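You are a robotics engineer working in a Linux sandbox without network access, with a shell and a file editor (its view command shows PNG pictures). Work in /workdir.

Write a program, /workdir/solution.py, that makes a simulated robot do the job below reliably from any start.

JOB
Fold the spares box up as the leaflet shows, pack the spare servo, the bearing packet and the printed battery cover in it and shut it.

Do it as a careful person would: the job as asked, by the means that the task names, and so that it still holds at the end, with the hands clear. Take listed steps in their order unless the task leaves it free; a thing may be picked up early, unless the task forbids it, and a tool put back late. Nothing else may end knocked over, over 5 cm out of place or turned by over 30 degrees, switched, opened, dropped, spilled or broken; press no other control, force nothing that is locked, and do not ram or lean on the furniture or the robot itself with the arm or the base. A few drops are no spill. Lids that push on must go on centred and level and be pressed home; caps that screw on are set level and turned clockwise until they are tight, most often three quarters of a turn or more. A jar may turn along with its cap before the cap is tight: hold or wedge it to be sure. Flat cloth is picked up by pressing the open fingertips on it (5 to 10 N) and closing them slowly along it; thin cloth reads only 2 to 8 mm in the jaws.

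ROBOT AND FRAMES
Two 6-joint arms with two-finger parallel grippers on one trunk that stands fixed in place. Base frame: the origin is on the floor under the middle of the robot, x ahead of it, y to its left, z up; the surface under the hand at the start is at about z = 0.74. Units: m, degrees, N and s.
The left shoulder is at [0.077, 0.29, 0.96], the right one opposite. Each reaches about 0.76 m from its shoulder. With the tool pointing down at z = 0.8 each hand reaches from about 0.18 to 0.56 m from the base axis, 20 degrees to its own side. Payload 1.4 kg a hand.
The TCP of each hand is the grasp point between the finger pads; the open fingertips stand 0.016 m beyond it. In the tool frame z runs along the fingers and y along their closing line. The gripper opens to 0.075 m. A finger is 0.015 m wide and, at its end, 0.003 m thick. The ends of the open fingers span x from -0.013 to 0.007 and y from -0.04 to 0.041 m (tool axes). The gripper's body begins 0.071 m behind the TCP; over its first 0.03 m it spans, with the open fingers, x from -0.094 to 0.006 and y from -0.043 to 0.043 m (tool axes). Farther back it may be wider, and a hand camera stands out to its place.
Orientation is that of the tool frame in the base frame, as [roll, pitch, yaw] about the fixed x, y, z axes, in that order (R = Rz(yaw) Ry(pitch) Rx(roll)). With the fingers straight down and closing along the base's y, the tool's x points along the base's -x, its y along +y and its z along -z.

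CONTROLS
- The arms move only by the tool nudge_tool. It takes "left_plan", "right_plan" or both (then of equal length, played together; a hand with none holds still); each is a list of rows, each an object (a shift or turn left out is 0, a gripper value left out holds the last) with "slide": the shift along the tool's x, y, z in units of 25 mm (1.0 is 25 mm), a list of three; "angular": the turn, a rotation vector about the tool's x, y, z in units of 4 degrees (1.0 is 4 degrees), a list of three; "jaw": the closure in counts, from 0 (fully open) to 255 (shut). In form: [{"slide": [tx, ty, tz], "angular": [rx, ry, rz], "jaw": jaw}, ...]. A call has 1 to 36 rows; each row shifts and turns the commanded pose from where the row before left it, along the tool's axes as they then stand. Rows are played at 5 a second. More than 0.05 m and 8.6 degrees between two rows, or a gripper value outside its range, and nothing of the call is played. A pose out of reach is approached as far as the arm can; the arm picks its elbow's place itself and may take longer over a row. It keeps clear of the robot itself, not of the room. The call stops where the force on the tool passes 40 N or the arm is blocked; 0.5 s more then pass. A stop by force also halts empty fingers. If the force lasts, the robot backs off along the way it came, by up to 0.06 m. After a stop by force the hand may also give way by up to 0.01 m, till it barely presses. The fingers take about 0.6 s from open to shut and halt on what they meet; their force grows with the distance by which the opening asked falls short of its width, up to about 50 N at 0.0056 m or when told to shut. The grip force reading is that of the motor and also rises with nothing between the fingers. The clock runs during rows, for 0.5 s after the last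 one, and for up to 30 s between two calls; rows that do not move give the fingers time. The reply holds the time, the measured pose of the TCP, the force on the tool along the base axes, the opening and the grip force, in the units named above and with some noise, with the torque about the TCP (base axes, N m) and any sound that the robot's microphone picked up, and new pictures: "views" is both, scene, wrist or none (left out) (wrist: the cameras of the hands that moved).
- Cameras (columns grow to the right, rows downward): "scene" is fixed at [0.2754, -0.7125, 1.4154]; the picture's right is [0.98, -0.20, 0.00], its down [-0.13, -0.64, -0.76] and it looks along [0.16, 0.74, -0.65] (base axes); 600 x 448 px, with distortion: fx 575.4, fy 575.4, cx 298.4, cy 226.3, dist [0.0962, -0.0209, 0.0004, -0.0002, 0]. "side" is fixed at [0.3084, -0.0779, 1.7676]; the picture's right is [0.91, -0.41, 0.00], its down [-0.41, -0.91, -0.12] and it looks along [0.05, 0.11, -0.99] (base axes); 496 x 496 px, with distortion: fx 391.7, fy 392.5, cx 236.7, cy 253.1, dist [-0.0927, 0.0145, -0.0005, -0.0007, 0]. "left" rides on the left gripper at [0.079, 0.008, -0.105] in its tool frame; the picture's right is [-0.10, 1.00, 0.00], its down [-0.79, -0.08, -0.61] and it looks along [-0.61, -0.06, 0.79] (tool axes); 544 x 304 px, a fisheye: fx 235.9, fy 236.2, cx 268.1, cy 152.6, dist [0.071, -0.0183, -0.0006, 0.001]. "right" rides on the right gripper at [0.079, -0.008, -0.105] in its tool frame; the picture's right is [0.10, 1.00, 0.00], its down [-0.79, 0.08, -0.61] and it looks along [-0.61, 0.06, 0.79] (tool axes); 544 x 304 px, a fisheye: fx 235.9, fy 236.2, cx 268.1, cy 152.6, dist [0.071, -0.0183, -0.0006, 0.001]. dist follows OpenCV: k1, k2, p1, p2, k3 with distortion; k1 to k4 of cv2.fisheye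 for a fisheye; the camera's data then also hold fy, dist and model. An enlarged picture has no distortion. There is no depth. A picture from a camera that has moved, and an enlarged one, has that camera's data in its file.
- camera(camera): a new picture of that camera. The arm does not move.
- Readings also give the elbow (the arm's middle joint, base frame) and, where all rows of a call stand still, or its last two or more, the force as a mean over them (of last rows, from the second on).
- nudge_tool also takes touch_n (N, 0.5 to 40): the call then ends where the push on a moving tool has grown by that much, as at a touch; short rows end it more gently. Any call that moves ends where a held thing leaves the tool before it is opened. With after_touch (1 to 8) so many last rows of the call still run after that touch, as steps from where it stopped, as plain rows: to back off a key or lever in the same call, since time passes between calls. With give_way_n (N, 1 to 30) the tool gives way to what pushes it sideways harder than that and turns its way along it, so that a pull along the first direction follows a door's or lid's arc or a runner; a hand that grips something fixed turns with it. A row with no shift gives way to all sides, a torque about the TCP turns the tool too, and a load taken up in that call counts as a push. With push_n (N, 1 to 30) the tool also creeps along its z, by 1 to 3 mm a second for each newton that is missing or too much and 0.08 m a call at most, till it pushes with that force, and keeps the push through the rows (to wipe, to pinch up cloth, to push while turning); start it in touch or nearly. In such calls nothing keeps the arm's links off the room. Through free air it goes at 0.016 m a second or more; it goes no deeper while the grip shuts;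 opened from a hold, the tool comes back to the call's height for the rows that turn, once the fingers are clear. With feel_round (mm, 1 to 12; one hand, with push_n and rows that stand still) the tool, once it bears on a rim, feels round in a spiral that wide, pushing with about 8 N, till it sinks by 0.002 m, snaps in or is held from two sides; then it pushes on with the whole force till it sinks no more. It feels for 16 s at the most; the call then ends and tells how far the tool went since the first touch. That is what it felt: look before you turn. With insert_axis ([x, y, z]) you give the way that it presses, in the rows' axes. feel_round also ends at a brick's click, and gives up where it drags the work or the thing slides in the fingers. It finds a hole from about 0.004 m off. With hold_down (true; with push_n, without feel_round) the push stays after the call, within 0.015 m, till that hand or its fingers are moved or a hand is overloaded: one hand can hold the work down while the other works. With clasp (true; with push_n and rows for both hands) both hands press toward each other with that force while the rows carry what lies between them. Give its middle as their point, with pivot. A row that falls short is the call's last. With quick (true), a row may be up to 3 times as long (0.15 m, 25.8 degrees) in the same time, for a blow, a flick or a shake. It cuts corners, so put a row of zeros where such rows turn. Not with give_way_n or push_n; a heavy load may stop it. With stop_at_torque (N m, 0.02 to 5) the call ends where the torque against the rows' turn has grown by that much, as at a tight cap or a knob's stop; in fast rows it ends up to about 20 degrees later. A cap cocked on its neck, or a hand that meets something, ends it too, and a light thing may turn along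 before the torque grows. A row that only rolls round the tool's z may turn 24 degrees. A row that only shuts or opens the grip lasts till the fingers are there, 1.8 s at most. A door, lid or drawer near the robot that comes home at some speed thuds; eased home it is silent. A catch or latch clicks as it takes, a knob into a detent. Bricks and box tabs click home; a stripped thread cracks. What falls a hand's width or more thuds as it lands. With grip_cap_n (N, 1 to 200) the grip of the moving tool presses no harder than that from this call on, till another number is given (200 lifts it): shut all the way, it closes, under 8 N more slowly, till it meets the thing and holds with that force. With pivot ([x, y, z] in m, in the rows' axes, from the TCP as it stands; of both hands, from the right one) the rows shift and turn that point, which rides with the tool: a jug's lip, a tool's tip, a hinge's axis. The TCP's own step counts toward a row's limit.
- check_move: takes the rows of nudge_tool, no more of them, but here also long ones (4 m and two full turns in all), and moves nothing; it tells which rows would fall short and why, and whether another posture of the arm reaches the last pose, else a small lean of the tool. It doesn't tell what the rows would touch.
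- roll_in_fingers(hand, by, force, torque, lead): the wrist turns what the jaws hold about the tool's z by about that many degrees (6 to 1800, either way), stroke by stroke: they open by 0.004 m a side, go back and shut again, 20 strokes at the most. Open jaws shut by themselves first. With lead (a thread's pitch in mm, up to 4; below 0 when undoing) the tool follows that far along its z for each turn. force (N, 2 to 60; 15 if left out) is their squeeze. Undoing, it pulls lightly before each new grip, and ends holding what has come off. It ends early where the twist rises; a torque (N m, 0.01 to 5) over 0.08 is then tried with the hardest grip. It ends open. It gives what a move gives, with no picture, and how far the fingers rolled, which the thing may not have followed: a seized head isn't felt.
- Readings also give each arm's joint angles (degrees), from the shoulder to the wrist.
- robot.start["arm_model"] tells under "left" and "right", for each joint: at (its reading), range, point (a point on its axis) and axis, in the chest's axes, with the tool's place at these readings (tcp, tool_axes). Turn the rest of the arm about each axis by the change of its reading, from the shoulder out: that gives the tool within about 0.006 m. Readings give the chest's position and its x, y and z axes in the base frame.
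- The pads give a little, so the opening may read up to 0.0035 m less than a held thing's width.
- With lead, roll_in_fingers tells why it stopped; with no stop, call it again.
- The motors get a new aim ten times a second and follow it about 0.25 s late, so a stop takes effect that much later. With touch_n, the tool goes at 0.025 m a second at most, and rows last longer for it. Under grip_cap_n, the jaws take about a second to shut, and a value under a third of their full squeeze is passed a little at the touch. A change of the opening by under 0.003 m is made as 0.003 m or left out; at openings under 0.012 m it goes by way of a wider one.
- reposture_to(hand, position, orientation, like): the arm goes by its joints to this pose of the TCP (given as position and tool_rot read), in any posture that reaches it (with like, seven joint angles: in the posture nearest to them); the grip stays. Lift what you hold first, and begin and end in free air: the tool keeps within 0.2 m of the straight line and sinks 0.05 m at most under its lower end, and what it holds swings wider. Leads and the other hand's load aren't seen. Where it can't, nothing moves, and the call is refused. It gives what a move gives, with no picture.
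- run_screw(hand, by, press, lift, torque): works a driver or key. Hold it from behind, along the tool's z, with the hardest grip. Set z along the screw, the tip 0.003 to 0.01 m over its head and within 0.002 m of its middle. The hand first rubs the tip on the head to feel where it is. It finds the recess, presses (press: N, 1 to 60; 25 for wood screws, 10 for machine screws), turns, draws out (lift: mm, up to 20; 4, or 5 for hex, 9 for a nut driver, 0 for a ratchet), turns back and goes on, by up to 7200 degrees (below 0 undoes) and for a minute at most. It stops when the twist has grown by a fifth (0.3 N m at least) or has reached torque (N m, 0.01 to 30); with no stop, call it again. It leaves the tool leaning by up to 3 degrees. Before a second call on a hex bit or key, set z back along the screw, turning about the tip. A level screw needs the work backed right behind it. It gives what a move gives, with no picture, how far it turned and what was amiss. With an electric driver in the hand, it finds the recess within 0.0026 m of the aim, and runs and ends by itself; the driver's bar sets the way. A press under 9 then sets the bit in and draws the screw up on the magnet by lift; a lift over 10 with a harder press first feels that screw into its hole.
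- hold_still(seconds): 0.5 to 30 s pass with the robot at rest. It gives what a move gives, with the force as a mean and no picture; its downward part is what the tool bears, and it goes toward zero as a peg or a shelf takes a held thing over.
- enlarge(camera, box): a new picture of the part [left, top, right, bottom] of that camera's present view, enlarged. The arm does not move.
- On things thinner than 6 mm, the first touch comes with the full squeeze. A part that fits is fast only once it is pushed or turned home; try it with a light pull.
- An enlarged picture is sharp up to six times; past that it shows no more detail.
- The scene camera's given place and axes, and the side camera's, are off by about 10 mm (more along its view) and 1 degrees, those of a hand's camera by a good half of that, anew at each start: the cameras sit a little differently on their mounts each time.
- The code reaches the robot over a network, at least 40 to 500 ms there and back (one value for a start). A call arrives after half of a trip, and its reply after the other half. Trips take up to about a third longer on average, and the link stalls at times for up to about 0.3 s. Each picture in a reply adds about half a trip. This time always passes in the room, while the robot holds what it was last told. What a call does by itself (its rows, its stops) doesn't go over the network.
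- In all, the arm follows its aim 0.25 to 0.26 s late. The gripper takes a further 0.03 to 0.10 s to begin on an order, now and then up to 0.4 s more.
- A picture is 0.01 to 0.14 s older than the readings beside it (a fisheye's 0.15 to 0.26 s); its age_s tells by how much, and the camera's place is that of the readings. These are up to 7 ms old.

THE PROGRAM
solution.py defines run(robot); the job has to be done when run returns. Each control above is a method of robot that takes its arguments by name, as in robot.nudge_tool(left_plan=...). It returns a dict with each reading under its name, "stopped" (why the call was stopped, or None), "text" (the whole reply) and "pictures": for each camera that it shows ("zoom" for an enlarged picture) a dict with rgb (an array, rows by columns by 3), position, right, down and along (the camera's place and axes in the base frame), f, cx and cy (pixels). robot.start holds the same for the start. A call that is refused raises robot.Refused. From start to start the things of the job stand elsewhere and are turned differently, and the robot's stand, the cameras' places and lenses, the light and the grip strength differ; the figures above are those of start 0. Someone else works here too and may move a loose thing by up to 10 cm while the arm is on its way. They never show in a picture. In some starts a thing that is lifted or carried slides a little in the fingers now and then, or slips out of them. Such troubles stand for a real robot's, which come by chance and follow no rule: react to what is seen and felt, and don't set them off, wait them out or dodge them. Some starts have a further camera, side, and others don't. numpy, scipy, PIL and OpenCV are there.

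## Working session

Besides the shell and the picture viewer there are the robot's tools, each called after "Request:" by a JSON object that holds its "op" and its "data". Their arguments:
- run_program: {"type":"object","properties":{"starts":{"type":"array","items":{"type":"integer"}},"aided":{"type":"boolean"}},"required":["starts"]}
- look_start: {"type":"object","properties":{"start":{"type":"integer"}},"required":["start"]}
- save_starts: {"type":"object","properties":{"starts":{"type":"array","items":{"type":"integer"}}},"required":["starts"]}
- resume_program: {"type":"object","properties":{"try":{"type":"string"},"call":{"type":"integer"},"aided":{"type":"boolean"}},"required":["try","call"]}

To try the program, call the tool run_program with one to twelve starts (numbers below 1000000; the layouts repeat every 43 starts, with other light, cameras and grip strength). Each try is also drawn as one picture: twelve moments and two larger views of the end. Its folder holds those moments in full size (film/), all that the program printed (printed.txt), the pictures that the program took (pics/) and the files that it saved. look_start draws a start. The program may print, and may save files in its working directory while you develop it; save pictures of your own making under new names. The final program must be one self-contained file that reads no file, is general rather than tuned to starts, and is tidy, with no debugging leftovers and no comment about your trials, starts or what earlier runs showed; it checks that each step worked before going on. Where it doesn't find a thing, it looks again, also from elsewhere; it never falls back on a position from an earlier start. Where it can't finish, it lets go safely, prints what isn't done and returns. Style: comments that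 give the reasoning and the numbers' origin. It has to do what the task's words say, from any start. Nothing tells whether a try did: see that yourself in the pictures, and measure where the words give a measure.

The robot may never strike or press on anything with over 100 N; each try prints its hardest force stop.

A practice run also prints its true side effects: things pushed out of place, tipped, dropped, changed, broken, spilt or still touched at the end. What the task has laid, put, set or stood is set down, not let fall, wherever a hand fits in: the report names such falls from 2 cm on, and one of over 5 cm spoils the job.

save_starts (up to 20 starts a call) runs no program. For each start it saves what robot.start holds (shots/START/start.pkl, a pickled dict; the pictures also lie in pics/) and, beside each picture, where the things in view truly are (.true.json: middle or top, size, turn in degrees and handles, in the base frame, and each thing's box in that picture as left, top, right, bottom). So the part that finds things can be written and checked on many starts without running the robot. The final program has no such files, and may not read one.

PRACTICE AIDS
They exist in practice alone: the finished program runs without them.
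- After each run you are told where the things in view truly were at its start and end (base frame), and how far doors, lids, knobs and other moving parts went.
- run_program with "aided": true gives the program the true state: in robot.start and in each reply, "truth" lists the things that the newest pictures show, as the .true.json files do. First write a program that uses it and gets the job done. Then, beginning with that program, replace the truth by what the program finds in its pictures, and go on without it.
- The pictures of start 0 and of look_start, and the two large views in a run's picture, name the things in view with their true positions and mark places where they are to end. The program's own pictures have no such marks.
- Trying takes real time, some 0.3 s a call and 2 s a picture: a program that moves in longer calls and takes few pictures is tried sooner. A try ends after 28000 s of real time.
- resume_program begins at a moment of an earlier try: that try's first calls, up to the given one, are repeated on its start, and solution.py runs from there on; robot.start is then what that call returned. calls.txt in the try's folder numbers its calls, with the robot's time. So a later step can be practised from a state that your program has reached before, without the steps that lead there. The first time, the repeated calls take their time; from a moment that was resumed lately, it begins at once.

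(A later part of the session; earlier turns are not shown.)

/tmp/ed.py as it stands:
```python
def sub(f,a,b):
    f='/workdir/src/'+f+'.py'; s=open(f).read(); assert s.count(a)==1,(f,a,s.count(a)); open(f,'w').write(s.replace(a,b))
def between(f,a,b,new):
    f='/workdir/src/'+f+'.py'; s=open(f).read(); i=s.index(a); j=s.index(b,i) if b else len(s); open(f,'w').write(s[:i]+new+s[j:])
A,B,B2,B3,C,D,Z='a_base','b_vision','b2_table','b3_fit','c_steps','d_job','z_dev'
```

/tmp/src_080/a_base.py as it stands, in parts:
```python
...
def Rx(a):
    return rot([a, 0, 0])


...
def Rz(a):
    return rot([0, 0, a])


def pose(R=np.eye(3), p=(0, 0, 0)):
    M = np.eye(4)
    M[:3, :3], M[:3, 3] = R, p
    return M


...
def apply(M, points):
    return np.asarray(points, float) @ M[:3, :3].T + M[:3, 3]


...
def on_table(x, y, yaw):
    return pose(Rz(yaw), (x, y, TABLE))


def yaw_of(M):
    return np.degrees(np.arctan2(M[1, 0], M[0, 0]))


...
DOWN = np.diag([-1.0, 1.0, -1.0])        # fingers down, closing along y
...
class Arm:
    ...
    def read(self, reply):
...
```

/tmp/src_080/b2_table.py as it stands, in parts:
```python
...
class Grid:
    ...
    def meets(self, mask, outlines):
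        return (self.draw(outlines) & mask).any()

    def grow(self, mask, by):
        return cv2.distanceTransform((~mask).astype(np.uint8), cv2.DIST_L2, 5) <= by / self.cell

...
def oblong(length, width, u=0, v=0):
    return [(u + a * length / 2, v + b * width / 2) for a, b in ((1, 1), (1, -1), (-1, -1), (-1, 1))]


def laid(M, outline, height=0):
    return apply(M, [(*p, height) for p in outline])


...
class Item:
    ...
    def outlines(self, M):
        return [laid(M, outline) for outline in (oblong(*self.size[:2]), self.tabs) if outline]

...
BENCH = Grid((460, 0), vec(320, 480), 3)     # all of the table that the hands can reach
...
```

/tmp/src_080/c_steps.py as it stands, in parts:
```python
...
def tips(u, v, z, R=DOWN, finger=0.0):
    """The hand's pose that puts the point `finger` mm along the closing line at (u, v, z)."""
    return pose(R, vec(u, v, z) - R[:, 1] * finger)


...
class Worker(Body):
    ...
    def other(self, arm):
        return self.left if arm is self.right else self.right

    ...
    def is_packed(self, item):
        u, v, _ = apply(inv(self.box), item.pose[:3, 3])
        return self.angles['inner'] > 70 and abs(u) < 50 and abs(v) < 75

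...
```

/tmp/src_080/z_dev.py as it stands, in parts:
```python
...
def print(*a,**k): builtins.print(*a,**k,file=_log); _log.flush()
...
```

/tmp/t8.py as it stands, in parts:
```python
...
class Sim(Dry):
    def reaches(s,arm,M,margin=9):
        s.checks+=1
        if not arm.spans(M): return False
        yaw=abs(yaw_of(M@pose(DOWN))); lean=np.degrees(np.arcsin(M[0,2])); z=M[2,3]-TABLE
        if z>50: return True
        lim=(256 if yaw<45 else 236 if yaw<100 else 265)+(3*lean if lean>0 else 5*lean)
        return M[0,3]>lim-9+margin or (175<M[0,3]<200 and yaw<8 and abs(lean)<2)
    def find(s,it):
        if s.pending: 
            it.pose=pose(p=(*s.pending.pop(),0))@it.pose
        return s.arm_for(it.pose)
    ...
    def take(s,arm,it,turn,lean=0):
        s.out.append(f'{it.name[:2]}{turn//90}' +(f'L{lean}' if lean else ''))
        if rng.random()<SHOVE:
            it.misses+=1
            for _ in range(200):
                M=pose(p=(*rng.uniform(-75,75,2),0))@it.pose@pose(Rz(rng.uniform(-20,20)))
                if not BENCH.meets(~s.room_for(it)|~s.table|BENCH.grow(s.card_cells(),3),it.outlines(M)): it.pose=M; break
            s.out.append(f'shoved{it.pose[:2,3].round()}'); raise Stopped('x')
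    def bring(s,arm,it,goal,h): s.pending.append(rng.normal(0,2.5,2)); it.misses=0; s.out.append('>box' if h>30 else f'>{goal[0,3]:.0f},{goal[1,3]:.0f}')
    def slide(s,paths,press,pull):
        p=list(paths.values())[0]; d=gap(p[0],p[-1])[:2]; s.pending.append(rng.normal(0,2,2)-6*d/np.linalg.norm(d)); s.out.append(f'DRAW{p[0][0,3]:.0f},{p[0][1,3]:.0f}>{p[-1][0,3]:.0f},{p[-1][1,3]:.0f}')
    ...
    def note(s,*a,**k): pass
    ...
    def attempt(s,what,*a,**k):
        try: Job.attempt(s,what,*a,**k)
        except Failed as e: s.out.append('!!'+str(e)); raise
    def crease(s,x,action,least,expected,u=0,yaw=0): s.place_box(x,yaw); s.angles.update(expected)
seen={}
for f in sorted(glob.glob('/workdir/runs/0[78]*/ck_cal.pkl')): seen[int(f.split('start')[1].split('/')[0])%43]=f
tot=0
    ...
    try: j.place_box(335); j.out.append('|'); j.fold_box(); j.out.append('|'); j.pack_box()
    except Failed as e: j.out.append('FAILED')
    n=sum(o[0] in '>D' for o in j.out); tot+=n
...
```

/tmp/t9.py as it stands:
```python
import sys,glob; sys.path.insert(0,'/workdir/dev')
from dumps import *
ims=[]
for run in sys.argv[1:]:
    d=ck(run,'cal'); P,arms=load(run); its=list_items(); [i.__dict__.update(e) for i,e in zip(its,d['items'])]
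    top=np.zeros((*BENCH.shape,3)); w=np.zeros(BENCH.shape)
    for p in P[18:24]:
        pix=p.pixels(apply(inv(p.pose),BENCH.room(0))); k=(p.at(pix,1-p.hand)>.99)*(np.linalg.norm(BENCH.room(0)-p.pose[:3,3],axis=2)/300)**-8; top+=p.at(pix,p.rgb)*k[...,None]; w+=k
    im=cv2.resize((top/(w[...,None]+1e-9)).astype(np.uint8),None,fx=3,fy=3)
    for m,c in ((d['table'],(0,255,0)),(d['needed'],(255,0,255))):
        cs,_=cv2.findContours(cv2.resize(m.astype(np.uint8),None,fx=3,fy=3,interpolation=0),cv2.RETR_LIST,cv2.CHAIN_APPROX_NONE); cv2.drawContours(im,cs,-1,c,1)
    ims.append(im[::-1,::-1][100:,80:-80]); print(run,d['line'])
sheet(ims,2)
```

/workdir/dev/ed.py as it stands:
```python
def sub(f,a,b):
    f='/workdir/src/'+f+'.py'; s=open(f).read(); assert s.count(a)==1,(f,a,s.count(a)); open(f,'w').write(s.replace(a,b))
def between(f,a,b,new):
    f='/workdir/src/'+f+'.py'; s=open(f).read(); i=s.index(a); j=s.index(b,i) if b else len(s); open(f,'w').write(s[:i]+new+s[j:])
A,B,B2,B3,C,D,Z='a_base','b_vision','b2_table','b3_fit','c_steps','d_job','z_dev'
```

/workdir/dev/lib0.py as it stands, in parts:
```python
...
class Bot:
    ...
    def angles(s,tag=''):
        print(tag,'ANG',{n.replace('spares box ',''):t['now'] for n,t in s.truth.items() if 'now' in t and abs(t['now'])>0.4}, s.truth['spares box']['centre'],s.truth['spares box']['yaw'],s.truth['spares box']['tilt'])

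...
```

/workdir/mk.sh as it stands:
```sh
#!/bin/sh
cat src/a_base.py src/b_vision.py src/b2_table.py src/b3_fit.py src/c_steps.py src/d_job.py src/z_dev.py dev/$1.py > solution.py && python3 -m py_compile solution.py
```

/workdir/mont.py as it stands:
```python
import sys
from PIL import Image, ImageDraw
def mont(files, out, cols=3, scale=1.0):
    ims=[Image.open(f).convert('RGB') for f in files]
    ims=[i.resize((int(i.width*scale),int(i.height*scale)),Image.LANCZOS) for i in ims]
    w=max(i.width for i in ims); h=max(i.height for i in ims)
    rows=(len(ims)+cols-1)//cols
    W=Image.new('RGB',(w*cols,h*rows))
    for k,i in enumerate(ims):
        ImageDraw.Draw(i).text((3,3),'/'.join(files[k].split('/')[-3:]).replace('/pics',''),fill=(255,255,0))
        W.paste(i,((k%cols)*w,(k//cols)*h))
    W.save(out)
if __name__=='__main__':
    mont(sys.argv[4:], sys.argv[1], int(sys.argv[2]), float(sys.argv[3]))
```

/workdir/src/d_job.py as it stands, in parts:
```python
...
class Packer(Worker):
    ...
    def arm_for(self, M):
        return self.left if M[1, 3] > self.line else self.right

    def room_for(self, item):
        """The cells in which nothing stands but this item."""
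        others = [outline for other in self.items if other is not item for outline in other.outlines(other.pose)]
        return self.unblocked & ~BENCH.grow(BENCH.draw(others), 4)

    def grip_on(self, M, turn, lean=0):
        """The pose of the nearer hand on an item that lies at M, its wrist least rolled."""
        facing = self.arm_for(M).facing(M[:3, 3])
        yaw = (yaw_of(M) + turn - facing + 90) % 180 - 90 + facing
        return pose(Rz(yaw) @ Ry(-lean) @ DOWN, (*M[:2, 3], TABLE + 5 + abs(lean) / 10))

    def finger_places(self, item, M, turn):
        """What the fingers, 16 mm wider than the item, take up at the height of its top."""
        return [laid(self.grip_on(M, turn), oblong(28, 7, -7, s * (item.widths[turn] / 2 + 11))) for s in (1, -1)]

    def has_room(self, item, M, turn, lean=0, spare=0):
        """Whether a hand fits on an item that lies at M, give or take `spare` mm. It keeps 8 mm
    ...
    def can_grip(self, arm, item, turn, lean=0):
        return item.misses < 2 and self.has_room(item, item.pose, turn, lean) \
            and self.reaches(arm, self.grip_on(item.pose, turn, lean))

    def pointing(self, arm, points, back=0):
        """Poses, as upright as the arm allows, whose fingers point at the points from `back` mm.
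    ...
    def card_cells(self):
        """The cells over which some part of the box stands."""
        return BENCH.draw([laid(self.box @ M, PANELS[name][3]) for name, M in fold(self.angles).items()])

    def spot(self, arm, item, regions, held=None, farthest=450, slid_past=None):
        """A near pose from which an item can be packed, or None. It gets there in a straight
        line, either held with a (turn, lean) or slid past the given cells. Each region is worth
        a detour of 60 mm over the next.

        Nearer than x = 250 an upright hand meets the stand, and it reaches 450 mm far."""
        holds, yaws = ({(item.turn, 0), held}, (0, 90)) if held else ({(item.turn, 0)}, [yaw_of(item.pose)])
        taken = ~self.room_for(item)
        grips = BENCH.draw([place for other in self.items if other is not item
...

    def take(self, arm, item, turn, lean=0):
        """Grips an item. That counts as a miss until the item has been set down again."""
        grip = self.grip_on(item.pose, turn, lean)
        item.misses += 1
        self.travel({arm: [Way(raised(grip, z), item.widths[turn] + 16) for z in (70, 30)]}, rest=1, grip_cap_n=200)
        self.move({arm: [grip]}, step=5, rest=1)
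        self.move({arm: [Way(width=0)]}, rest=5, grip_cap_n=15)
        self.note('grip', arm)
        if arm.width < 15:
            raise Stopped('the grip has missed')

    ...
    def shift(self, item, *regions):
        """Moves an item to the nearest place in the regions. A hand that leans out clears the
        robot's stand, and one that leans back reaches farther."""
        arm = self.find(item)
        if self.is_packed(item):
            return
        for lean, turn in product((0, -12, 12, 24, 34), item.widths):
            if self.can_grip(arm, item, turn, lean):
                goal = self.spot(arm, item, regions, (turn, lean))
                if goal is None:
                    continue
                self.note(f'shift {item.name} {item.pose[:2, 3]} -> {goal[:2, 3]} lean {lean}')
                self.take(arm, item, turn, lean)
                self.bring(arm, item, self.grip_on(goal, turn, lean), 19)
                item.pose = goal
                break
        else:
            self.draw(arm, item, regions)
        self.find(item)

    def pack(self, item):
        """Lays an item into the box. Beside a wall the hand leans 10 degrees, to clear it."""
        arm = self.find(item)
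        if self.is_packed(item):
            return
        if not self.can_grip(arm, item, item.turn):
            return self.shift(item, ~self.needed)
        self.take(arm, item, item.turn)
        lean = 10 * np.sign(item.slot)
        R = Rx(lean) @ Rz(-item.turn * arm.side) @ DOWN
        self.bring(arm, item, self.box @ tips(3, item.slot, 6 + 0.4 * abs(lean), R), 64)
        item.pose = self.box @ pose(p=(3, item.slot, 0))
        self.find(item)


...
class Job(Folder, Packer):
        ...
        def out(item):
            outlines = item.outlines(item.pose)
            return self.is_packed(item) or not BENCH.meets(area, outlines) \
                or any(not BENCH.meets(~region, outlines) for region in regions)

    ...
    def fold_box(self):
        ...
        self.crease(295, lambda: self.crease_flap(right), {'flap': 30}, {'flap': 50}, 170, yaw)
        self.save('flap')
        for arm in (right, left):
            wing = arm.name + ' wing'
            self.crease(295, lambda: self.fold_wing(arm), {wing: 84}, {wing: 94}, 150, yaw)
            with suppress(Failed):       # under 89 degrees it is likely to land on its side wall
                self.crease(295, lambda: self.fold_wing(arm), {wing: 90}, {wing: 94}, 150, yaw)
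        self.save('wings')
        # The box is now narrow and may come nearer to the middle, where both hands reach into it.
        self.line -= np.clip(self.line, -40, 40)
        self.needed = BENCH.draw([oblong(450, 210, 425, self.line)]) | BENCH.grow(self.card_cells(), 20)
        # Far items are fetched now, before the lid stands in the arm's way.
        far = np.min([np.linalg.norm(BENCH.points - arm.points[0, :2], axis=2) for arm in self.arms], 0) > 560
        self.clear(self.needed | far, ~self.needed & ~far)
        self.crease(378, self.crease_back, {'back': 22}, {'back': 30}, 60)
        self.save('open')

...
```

View /tmp/a.png

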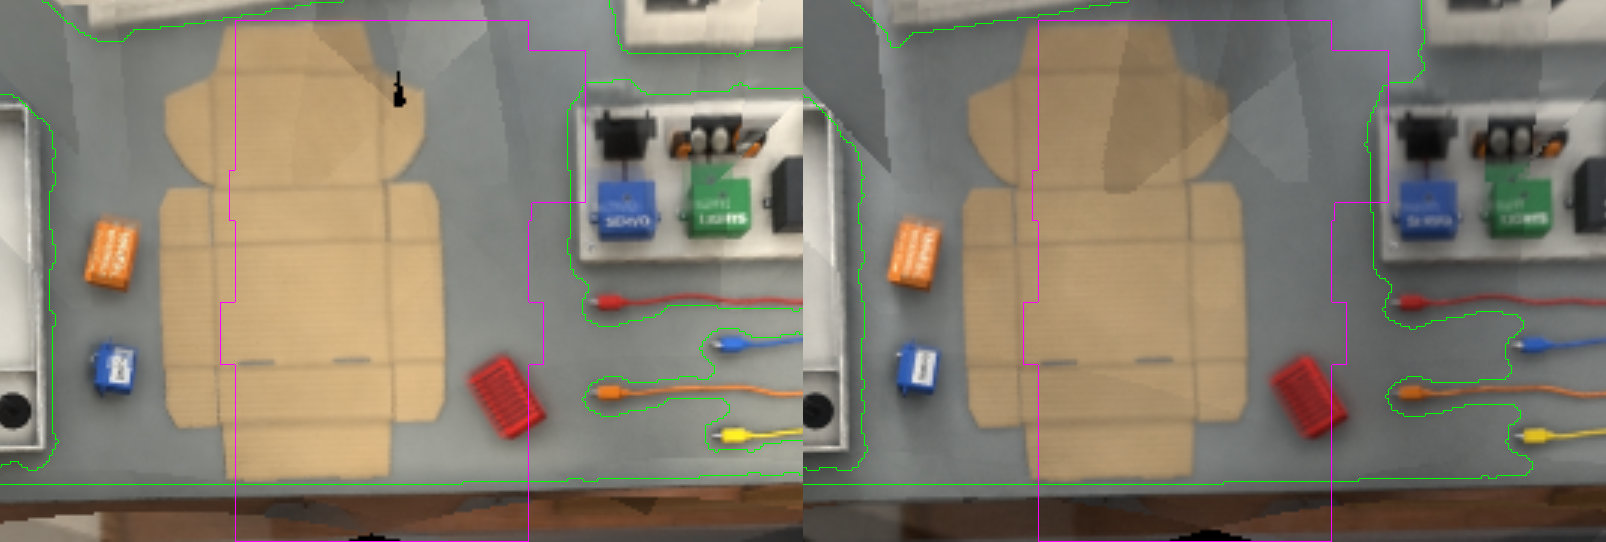

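```bash
cd /tmp && cat > e85.py <<'EOF'
from ed import *
between(D,"    def spot(self, arm, item, regions","    def take(self",'''    def spot(self, arm, item, regions, holds=(None,), farthest=450, slid_past=None):
        """A near pose from which an item can be packed, and the hold that takes it there in a
        straight line: one of the given (turn, lean), or None if it is slid past the given cells.
        Each region is worth a detour of 60 mm over the next. An upright hand reaches 450 mm."""
        slid, taken = slid_past is not None, ~self.room_for(item)
        grips = BENCH.draw([place for other in self.items if other is not item
                            for place in self.finger_places(other, other.pose, other.turn)])
        here = item.outlines(item.pose)[0]
        blocked = ~BENCH.grow(self.unblocked | BENCH.draw([here]), 12)
        handy = np.linalg.norm(BENCH.points - arm.points[0, :2], axis=2) < farthest
        if slid:
            blocked |= BENCH.grow(slid_past | taken, 4) & ~BENCH.grow(BENCH.draw([here]), 8)
            handy &= np.linalg.norm(BENCH.points - item.pose[:2, 3], axis=2) > 25

        def fits(M, hold, spare):
            halfway = np.linalg.norm(M[:2, 3] - arm.points[0, :2]) > 450     # to be moved on from there
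            return hold is None or self.has_room(item, M, *hold, spare) \\
                and (halfway or self.reaches(arm, pose(p=(-spare, 0, 0)) @ self.grip_on(M, *hold)))

        # An item lands up to 10 mm off its goal, so each mm to spare is worth a detour of 8 mm.
        choices = []
        for (rank, region), spare in product(enumerate(regions), (10, 5, 0)):
            barred = BENCH.grow(taken | grips | ~self.table, 4) | BENCH.grow(~region, 4 + spare)
            free = handy & (BENCH.points[..., 0] > 235 + spare) & ~BENCH.grow(barred, 15)
            for place in BENCH.points[::2, ::2][free[::2, ::2]]:
                choices.append((np.linalg.norm(place - item.pose[:2, 3]) + 60 * rank - 8 * spare, place, barred, spare))
        choices.sort(key=lambda choice: choice[0])
        for (_, place, barred, spare), yaw in product(choices, [yaw_of(item.pose)] if slid else (0, 90)):
            M = on_table(*place, yaw)
            if self.arm_for(M) is arm and not BENCH.meets(barred, item.outlines(M)) \\
                    and not BENCH.meets(blocked, [np.r_[here, item.outlines(M)[0]]]) \\
                    and any(fits(M, (item.turn, lean), spare) for lean in (0, -12)):
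                for hold in holds:
                    if fits(M, hold, spare):
                        return M, hold
        return None, None

    def draw(self, arm, item, regions):
        """Slides an item that can't be gripped where it lies, under a fingertip, to where it can.
        It might push the card along, so it crosses that only if need be, and only while flat."""
        card, flat = self.card_cells(), max(self.angles.values()) < 25
        item.misses = 0
        for farthest, cells in ((450, card), (510, card), (640, card), (510, card & (not flat))):
            goal, _ = self.spot(arm, item, [*regions, self.table], farthest=farthest, slid_past=cells)
            if goal is not None:
                self.note(f'draw {item.name} {item.pose[:2, 3]} -> {goal[:2, 3]}')
                ahead = np.clip(192 - item.pose[0, 3], 0, 12)    # no fingertip gets nearer than x = 180
                ends = [apply(M, (0, 0, item.size[2])) + (ahead, 0, 0) for M in (item.pose, goal)]
                self.slide({arm: self.pointing(arm, np.linspace(*ends, 5))}, press=7, pull=1.2)
                item.pose = goal
                return

''')
between(D,"        for lean, turn in product((0, -12, 12, 24, 34), item.widths):","        lean = 10 * np.sign(item.slot)",'''        holds = [(turn, lean) for lean, turn in product((0, -12, 12, 24, 34), item.widths)
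                 if self.can_grip(arm, item, turn, lean)]
        goal, hold = self.spot(arm, item, regions, holds) if holds else (None, None)
        if hold:
            self.note(f'shift {item.name} {item.pose[:2, 3]} -> {goal[:2, 3]} hold {hold}')
            self.take(arm, item, *hold)
            self.bring(arm, item, self.grip_on(goal, *hold), 19)
            item.pose = goal
        else:
            self.draw(arm, item, regions)
        self.find(item)

    def pack(self, item):
        """Lays an item into the box. Beside a wall the hand leans 10 degrees, to clear it."""
        arm = self.find(item)
        if self.is_packed(item):
            return
        lean = next((lean for lean in (0, -12) if self.can_grip(arm, item, item.turn, lean)), None)
        if lean is None:
            return self.shift(item, ~self.needed)
        self.note(f'pack lean {lean}')
        self.take(arm, item, item.turn, lean)
''')
sub(D,"""        lean = 10 * np.sign(item.slot)
        R = Rx(lean) @ Rz(-item.turn * arm.side) @ DOWN
        self.bring(arm, item, self.box @ tips(3, item.slot, 6 + 0.4 * abs(lean), R), 64)
""","""        tilt = 10 * np.sign(item.slot)
        R = Rx(tilt) @ Rz(-item.turn * arm.side) @ DOWN
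        self.bring(arm, item, self.box @ tips(3, item.slot, 6 + 0.4 * abs(tilt) - 0.3 * lean, R), 64)
""")
EOF
python3 e85.py; python3 /tmp/t8.py 0 0 7;  python3 /tmp/t8.py 1 0 8
```

```text
7 8 3s c51 DRAW203,130>248,132 se0 >398,120 be1 >458,120 se0 >344,192 be0 >422,180 | | ba0 >box se0 >box be1 >box
10 8 1s c43 se0 >308,144 se0 >308,144 | be0 >482,156 | ba0 >box se0L12 >308,144 se0 >box be1L24 >428,156 be1 >box
31 moves 168
24 9 1s c50 se0 >368,108 | se0 >344,102 be1 >284,78 be1 >272,102 | ba0 >box se0L12 >356,114 se0 >box be1L12 >242,108 be1 >box
31 moves 167
```

```bash
cd /tmp && cat > e86.py <<'EOF'
from ed import *
sub(D,"lean = next((lean for lean in (0, -12) if","lean = next((lean for lean in (0, -12, 12) if")
sub(D,"6 + 0.4 * abs(tilt) - 0.3 * lean, R)","6 + 0.4 * abs(tilt) + 0.2 * abs(lean), R)")
EOF
python3 e86.py; (python3 /tmp/t8.py 2 0.25 11 > /tmp/o1 &  python3 /tmp/t8.py 3 0.25 11 > /tmp/o2; wait; python3 /tmp/t8.py 4 0.25 11 > /tmp/o3 &  python3 /tmp/t8.py 5 0.25 11 > /tmp/o4; wait); cat /tmp/o[1-4]
```

```text
10 3 88s c3332 se0 >308,144 | be0 >482,156 | ba0 >box se0L12 shoved[297. 123.] BACK !!the servo is not in the box FAILED
31 moves 163
5 8 27s c81 se0 shoved[390. 118.] BACK ba0 >440,-282 | be0 >332,84 be0 >332,90 be0 shoved[365.  55.] BACK be1L12 shoved[390.  59.] BACK DRAW390,59>338,78 be1 shoved[356.  52.] BACK !!the bearing packet is in the way !!the bearing packet is in the way | ba0 shoved[ 375. -341.] BACK ba0 >box DRAW390,118>416,108 se0 shoved[466.  85.] BACK DRAW466,85>452,108 se0 >box !!the bearing packet is not in the box FAILED
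22 10 26s c183 be1 shoved[431. 148.] BACK se0 >350,156 | be0 >428,144 | ba0 >box se0 >box be1L12 shoved[439. 151.] BACK be1L12 shoved[475. 145.] BACK DRAW475,145>644,138 DRAW638,139>668,144 DRAW662,141>662,114 DRAW661,119>668,144 DRAW664,140>662,114 DRAW661,119>662,144 !!the bearing packet is not in the box FAILED
31 moves 181
22 3 9s c25 be1 shoved[408. 147.] BACK DRAW356,140>344,162 | | ba0 >box DRAW349,157>344,132 !!the servo is not in the box FAILED
31 moves 174
31 moves 171
```

```bash
cd /tmp && python3 - <<'EOF'
s=open('/tmp/t8.py').read()
s=s.replace("    except Failed as e: j.out.append('FAILED')","""    except Failed as e:
        j.out.append('FAILED'); im=np.zeros((*BENCH.shape,3),np.uint8); im[j.table]=90; im[j.needed]+=np.uint8([40,0,40]); im[j.card_cells()]=(170,140,90); im[BENCH.draw([laid(j.box,oblong(124,172))])]=(200,170,110)
        for i,c in zip(j.items,((255,0,0),(60,60,255),(255,150,0))): im[BENCH.draw(i.outlines(i.pose))]=c
        im=cv2.resize(im[::-1,::-1][40:,30:-30],None,fx=2,fy=2,interpolation=0); cv2.putText(im,f'{lay} line {j.line}',(5,20),0,.6,(255,255,255)); cv2.imwrite(f'/tmp/fail_{sys.argv[1]}_{lay}.png',im[...,::-1])""")
open('/tmp/t8.py','w').write(s)
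EOF
rm -f /tmp/fail_*; (python3 /tmp/t8.py 2 0.25 11 > /tmp/o1 &  python3 /tmp/t8.py 3 0.25 11 > /tmp/o2; python3 /tmp/t8.py 4 0.25 11 > /tmp/o3; wait); cd /workdir; python3 mont.py /tmp/a.png 2 1 /tmp/fail_*
```

```text
(no output)
```

View /tmp/a.png

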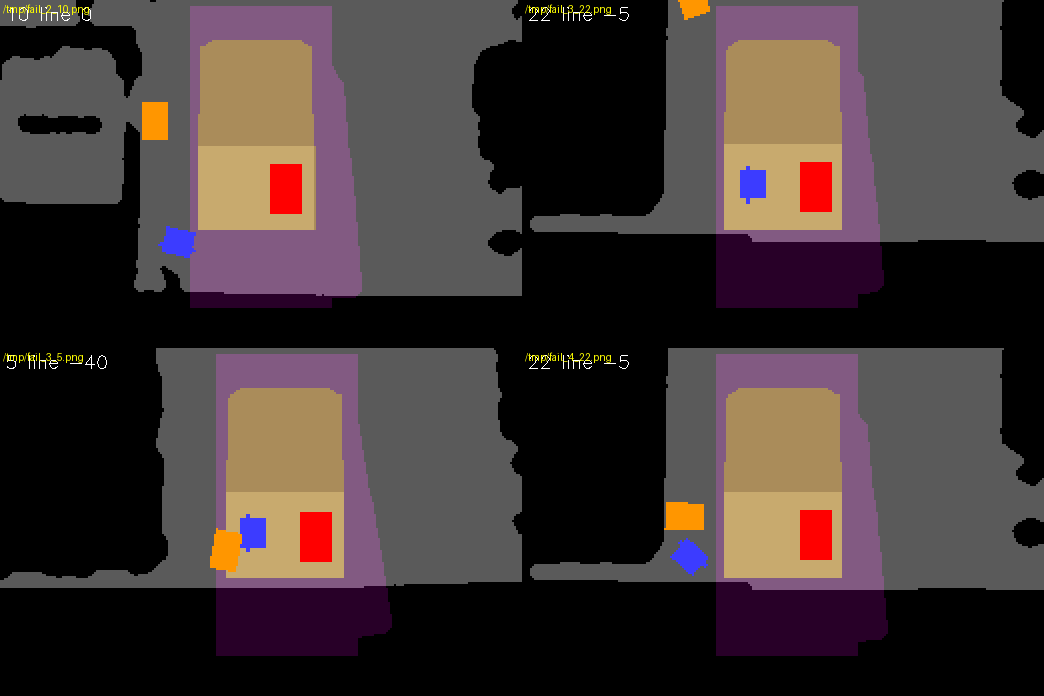

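```bash
cd /tmp && cat > e87.py <<'EOF'
from ed import *
sub(D,"""        # The box is now narrow and may come nearer to the middle, where both hands reach into it.
        self.line -= np.clip(self.line, -40, 40)
""","""        # The box is now narrow and may come near enough to the middle for both hands to reach in.
        self.line = np.clip(self.line, -40, 0)
""")
sub(D,"""        for farthest, cells in ((450, card), (510, card), (640, card), (510, card & (not flat))):
""","""        nearer = max(np.linalg.norm(item.pose[:2, 3] - arm.points[0, :2]), 510)
        for farthest, cells in ((450, card), (510, card), (min(nearer, 640), card), (510, card & (not flat))):
""")
EOF
python3 e87.py; rm -f /tmp/fail_*; for k in 2 4 6 8; do (python3 /tmp/t8.py $k 0.25 12 > /tmp/o1 &  python3 /tmp/t8.py $((k+1)) 0.25 12 > /tmp/o2; wait); cat /tmp/o[12]; done
```

```text
31 moves 165
5 8 27s c81 se0 shoved[390. 118.] BACK ba0 >440,-282 | be0 >332,84 be0 >332,90 be0 shoved[365.  55.] BACK be1L12 shoved[390.  59.] BACK DRAW390,59>338,78 be1 shoved[356.  52.] BACK !!the bearing packet is in the way !!the bearing packet is in the way | ba0 shoved[ 375. -341.] BACK ba0 >box DRAW390,118>416,108 se0 shoved[466.  85.] BACK DRAW466,85>452,108 se0 >box !!the bearing packet is not in the box FAILED
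31 moves 174
31 moves 166
31 moves 173
31 moves 167
31 moves 168
24 4 40s c32 se0 >368,108 | be1 >308,78 be1 >290,102 | ba0 >box se0 shoved[428.  92.] BACK !!the servo is not in the box FAILED
31 moves 168
5 8 7s c75 se0 shoved[329.  62.] BACK se0 shoved[332. 105.] BACK ba0 >440,-282 DRAW332,105>404,114 | se0 shoved[401.  88.] BACK se0 >344,90 be1L12 >428,120 be1 >428,120 be1 >428,120 be1 >428,120 | ba0 shoved[ 410. -221.] BACK ba0 >box !!the servo is not in the box FAILED
31 moves 170
```

```bash
cd /workdir
cp /tmp/t8.py dev/t8.py; cp /tmp/t9.py dev/t9.py; ./mk.sh x17 && rm -rf /tmp/src_086 && cp -r src /tmp/src_086; python3 -c "
for s in (1076,1009,2155,2160,2172,2174,2216,2262,2309,2329,2378,2417): print(s,s%43,end='; ')"
```

```text
1076 1; 1009 20; 2155 5; 2160 10; 2172 22; 2174 24; 2216 23; 2262 26; 2309 30; 2329 7; 2378 13; 2417 9; 
```

Request:
{"op": "run_program", "data": {"starts": [1076,1009,2155,2160,2172,2174,2216,2262,2309,2329,2378,2417], "aided": true}}

```text
start 1076: the program ran to its end; ended at 1081 s after 416 calls; force stops 0; side effects: none; picture: runs/086_start1076/film.png
truly, at the start (base frame, m): spares box middle [0.391, 0.093, 0.741], turned -90.0 degrees; spare servo middle [0.327, 0.283, 0.75], turned -10.0 degrees; spares box inside top [0.392, 0.093, 0.742], turned -90.0 degrees; bearing packet middle [0.438, 0.278, 0.749], turned 166.0 degrees; printed battery cover middle [0.293, -0.112, 0.749], turned -59.0 degrees; spares box left front ear middle [0.301, 0.205, 0.741], turned to -0.0 degrees (shut 90.0, open 0.0); spares box left side middle [0.39, 0.206, 0.741], turned to -0.0 degrees (shut 90.0, open 0.0); spares box right front ear middle [0.303, -0.02, 0.741], turned to -0.0 degrees (shut 90.0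, open 0.0); spares box right side middle [0.392, -0.02, 0.741], turned to -0.0 degrees (shut 90.0, open 0.0); spares box left back ear middle [0.479, 0.207, 0.741], turned to 0.0 degrees (shut 90.0, open 0.0); white tray middle [0.415, 0.455, 0.758], turned -90.0 degrees; spares box wall top middle [0.273, 0.092, 0.741], turned to -0.0 degrees (shut 90.0, open 0.0); spares box inner wall middle [0.244, 0.092, 0.741], turned to -0.0 degrees (shut 90.0, open 0.0); spares box front wall middle [0.302, 0.092, 0.741], turned to -0.0 degrees (shut 90.0, open 0.0); orange plug middle [0.295, -0.212, 0.746], turned -90.0 degrees; red plug middle [0.385, -0.212, 0.746], turned -90.0 degrees
truly, at the end (base frame, m): spares box middle [0.39, -0.006, 0.741], turned -92.0 degrees; spare servo middle [0.392, 0.042, 0.752], turned -1.0 degrees; bearing packet middle [0.394, -0.001, 0.751], turned -2.0 degrees; orange plug middle [0.295, -0.212, 0.746], turned -90.0 degrees; blue plug middle [0.34, -0.332, 0.746], turned -90.0 degrees; yellow plug middle [0.25, -0.332, 0.746], turned -90.0 degrees; red plug middle [0.385, -0.212, 0.746], turned -90.0 degrees; spares box right side middle [0.388, -0.091, 0.768], turned to 91.3 degrees (shut 90.0, open 0.0); spares box right lid wing middle [0.39, -0.087, 0.774], turned to 94.1 degrees (shut 90.0, open 0.0); spares box left side middle [0.392, 0.08, 0.768], turned to 89.6 degrees (shut 90.0, open 0.0); spares box left lid wing middle [0.395, 0.075, 0.774], turned to 95.4 degrees (shut 90.0, open 0.0); spares box left front ear middle [0.332, 0.053, 0.768], turned to 89.6 degrees (shut 90.0, open 0.0); white tray middle [0.415, 0.455, 0.758], turned -90.0 degrees; spares box wall top middle [0.33, -0.004, 0.795], turned to 88.2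 degrees (shut 90.0, open 0.0); spares box right back ear middle [0.448, -0.064, 0.767], turned to 90.0 degrees (shut 90.0, open 0.0); spares box left back ear middle [0.451, 0.05, 0.768], turned to 90.9 degrees (shut 90.0, open 0.0)
truly, parts that move: spares box left front ear turns from 90 (shut) to 0 (open) degrees: -0 at the start, -72.7 to 161.5 on the way, 89.6 at the end; spares box left side turns from 90 (shut) to 0 (open) degrees: -0 at the start, -0 to 163.2 on the way, 89.6 at the end; spares box right front ear turns from 90 (shut) to 0 (open) degrees: -0 at the start, -71.9 to 162.5 on the way, 89.6 at the end; spares box right side turns from 90 (shut) to 0 (open) degrees: -0 at the start, -0 to 162.9 on the way, 91.3 at the end; spares box left back ear turns from 90 (shut) to 0 (open) degrees: 0 at the start, -76.7 to 172.1 on the way, 90.9 at the end; spares box wall top turns from 90 (shut) to 0 (open) degrees: -0 at the start, -0 to 100.4 on the way, 88.2 at the end; spares box inner wall turns from 90 (shut) to 0 (open) degrees: -0 at the start, -0 to 107.1 on the way, 91 at the end; spares box front wall turns from 90 (shut) to 0 (open) degrees: -0 at the start, -0.2 to 90.5 on the way, 89.5 at the end

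start 1009: the program ran to its end; ended at 1163 s after 441 calls; force stops 0; side effects: none; picture: runs/086_start1009/film.png
truly, at the start (base frame, m): spares box middle [0.391, -0.121, 0.741], turned -118.0 degrees; spare servo middle [0.272, 0.094, 0.75], turned -117.0 degrees; spares box inside top [0.392, -0.121, 0.742], turned -118.0 degrees; bearing packet middle [0.427, 0.081, 0.749], turned 174.0 degrees; printed battery cover middle [0.269, -0.317, 0.749], turned -43.0 degrees; red strap reel middle [0.42, 0.44, 0.755], turned -90.0 degrees; black strap reel middle [0.3, 0.45, 0.755], turned -90.0 degrees; spares box right side middle [0.337, -0.22, 0.741], turned to -0.0 degrees (shut 90.0, open 0.0); spares box right front ear middle [0.259, -0.177, 0.741], turned to -0.0 degrees (shut 90.0, open 0.0); spares box right back ear middle [0.415, -0.262, 0.741], turned to 0.0 degrees (shut 90.0, open 0.0); spares box front wall middle [0.312, -0.078, 0.741], turned to -0.0 degrees (shut 90.0, open 0.0); spares box back wall middle [0.469, -0.163, 0.741], turned to -0.0 degrees (shut 90.0, open 0.0); spares box wall top middle [0.287, -0.064, 0.741], turned to -0.0 degrees (shut 90.0, open 0.0); spares box inner wall middle [0.261, -0.05, 0.741], turned to -0.0 degrees (shut 90.0, open 0.0); spares box right lid wing middle [0.499, -0.296, 0.741], turned to 0.0 degrees (shut 90.0, open 0.0); red plug middle [0.335, -0.412, 0.746], turned -90.0 degrees
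truly, at the end (base frame, m): spares box middle [0.38, -0.043, 0.741], turned -93.0 degrees; spare servo middle [0.383, 0.007, 0.752], turned -2.0 degrees; spares box inside top [0.381, -0.043, 0.742], turned -93.0 degrees; bearing packet middle [0.378, -0.041, 0.751], turned 177.0 degrees; printed battery cover middle [0.386, -0.089, 0.751], turned -92.0 degrees; white tray middle [0.365, 0.255, 0.758], turned -90.0 degrees; red plug middle [0.335, -0.412, 0.746], turned -90.0 degrees; orange plug middle [0.245, -0.412, 0.746], turned -90.0 degrees; spares box right side middle [0.376, -0.129, 0.768], turned to 89.8 degrees (shut 90.0, open 0.0); spares box right lid wing middle [0.379, -0.124, 0.772], turned to 95.0 degrees (shut 90.0, open 0.0); spares box right front ear middle [0.317, -0.097, 0.768], turned to 89.6 degrees (shut 90.0, open 0.0); black strap reel middle [0.3, 0.45, 0.755], turned -90.0 degrees; spares box wall top middle [0.32, -0.04, 0.795], turned to 86.5 degrees (shut 90.0, open 0.0); red strap reel middle [0.42, 0.44, 0.755], turned -90.0 degrees; spares box right back ear middle [0.437, -0.103, 0.768], turned to 89.5 degrees (shut 90.0, open 0.0); spares box front wall middle [0.317, -0.04, 0.768], turned to 89.5 degrees (shut 90.0, open 0.0)
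truly, parts that move: spares box right side turns from 90 (shut) to 0 (open) degrees: -0 at the start, -0 to 163.2 on the way, 89.8 at the end; spares box right front ear turns from 90 (shut) to 0 (open) degrees: -0 at the start, -73 to 161.8 on the way, 89.6 at the end; spares box right back ear turns from 90 (shut) to 0 (open) degrees: 0 at the start, -77.1 to 172.1 on the way, 89.5 at the end; spares box front wall turns from 90 (shut) to 0 (open) degrees: -0 at the start, -0.1 to 90.4 on the way, 89.5 at the end; spares box back wall turns from 90 (shut) to 0 (open) degrees: -0 at the start, -1.9 to 90.5 on the way, 87.9 at the end; spares box wall top turns from 90 (shut) to 0 (open) degrees: -0 at the start, -0 to 88.9 on the way, 86.5 at the end; spares box inner wall turns from 90 (shut) to 0 (open) degrees: -0 at the start, -0 to 108.4 on the way, 92.7 at the end; spares box right lid wing turns from 90 (shut) to 0 (open) degrees: 0 at the start, 0 to 172 on the way, 95 at the end

start 2155: the program ran to its end; ended at 1141 s after 455 calls; force stops 0; side effects: none; picture: runs/086_start2155/film.png
truly, at the start (base frame, m): spares box middle [0.477, -0.084, 0.741], turned -96.0 degrees; spare servo middle [0.356, 0.074, 0.75], turned -107.0 degrees; spares box inside top [0.478, -0.085, 0.742], turned -96.0 degrees; bearing packet middle [0.542, 0.099, 0.749], turned -104.0 degrees; printed battery cover middle [0.466, -0.293, 0.749], turned -123.0 degrees; spares box right front ear middle [0.376, -0.187, 0.741], turned to -0.0 degrees (shut 90.0, open 0.0); spares box left front ear middle [0.401, 0.037, 0.741], turned to -0.0 degrees (shut 90.0, open 0.0); spares box inner wall middle [0.33, -0.068, 0.741], turned to -0.0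 degrees (shut 90.0, open 0.0); spares box wall top middle [0.359, -0.071, 0.741], turned to -0.0 degrees (shut 90.0, open 0.0); spares box right side middle [0.465, -0.197, 0.741], turned to -0.0 degrees (shut 90.0, open 0.0); spares box front wall middle [0.388, -0.075, 0.741], turned to -0.0 degrees (shut 90.0, open 0.0); spares box left side middle [0.49, 0.028, 0.741], turned to -0.0 degrees (shut 90.0, open 0.0); orange plug middle [0.395, -0.412, 0.746], turned -90.0 degrees; spares box right back ear middle [0.553, -0.206, 0.741], turned to 0.0 degrees (shut 90.0, open 0.0); red plug middle [0.485, -0.412, 0.746], turned -90.0 degrees; spares box back wall middle [0.566, -0.094, 0.741], turned to -0.0 degrees (shut 90.0, open 0.0)
truly, at the end (base frame, m): spares box middle [0.385, -0.047, 0.741], turned -93.0 degrees; spare servo middle [0.389, 0.001, 0.752], turned -4.0 degrees; spares box inside top [0.387, -0.048, 0.742], turned -93.0 degrees; bearing packet middle [0.388, -0.045, 0.751], turned 176.0 degrees; printed battery cover middle [0.388, -0.094, 0.751], turned -94.0 degrees; spares box right side middle [0.381, -0.133, 0.768], turned to 90.0 degrees (shut 90.0, open 0.0); spares box right lid wing middle [0.384, -0.127, 0.774], turned to 97.3 degrees (shut 90.0, open 0.0); orange plug middle [0.395, -0.412, 0.746], turned -90.0 degrees; spares box wall top middle [0.325, -0.044, 0.795], turned to 87.5 degrees (shut 90.0, open 0.0); white tray middle [0.515, 0.255, 0.758], turned -90.0 degrees; spares box right back ear middle [0.442, -0.108, 0.768], turned to 89.9 degrees (shut 90.0, open 0.0); spares box lid flap middle [0.332, -0.045, 0.771], turned to 87.3 degrees (shut 90.0, open 0.0); spares box front wall middle [0.323, -0.044, 0.768],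 turned to 89.5 degrees (shut 90.0, open 0.0); spares box inner wall middle [0.328, -0.044, 0.769], turned to 91.7 degrees (shut 90.0, open 0.0); spares box lid middle [0.391, -0.048, 0.795], turned to 92.6 degrees (shut 90.0, open 0.0); black strap reel middle [0.45, 0.45, 0.755], turned -90.0 degrees
truly, parts that move: spares box right front ear turns from 90 (shut) to 0 (open) degrees: -0 at the start, -66.7 to 163 on the way, 89.6 at the end; spares box left front ear turns from 90 (shut) to 0 (open) degrees: -0 at the start, -72.1 to 163.2 on the way, 89.6 at the end; spares box inner wall turns from 90 (shut) to 0 (open) degrees: -0 at the start, -0 to 108.1 on the way, 91.7 at the end; spares box wall top turns from 90 (shut) to 0 (open) degrees: -0 at the start, -0 to 99.8 on the way, 87.5 at the end; spares box right side turns from 90 (shut) to 0 (open) degrees: -0 at the start, -0 to 161.3 on the way, 90 at the end; spares box front wall turns from 90 (shut) to 0 (open) degrees: -0 at the start, -0.4 to 90.5 on the way, 89.5 at the end; spares box left side turns from 90 (shut) to 0 (open) degrees: -0 at the start, -0 to 163.1 on the way, 91.2 at the end; spares box right back ear turns from 90 (shut) to 0 (open) degrees: 0 at the start, -66.6 to 172.1 on the way, 89.9 at the end

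start 2160: the program ran to its end; ended at 1076 s after 456 calls; force stops 0; side effects: none; picture: runs/086_start2160/film.png
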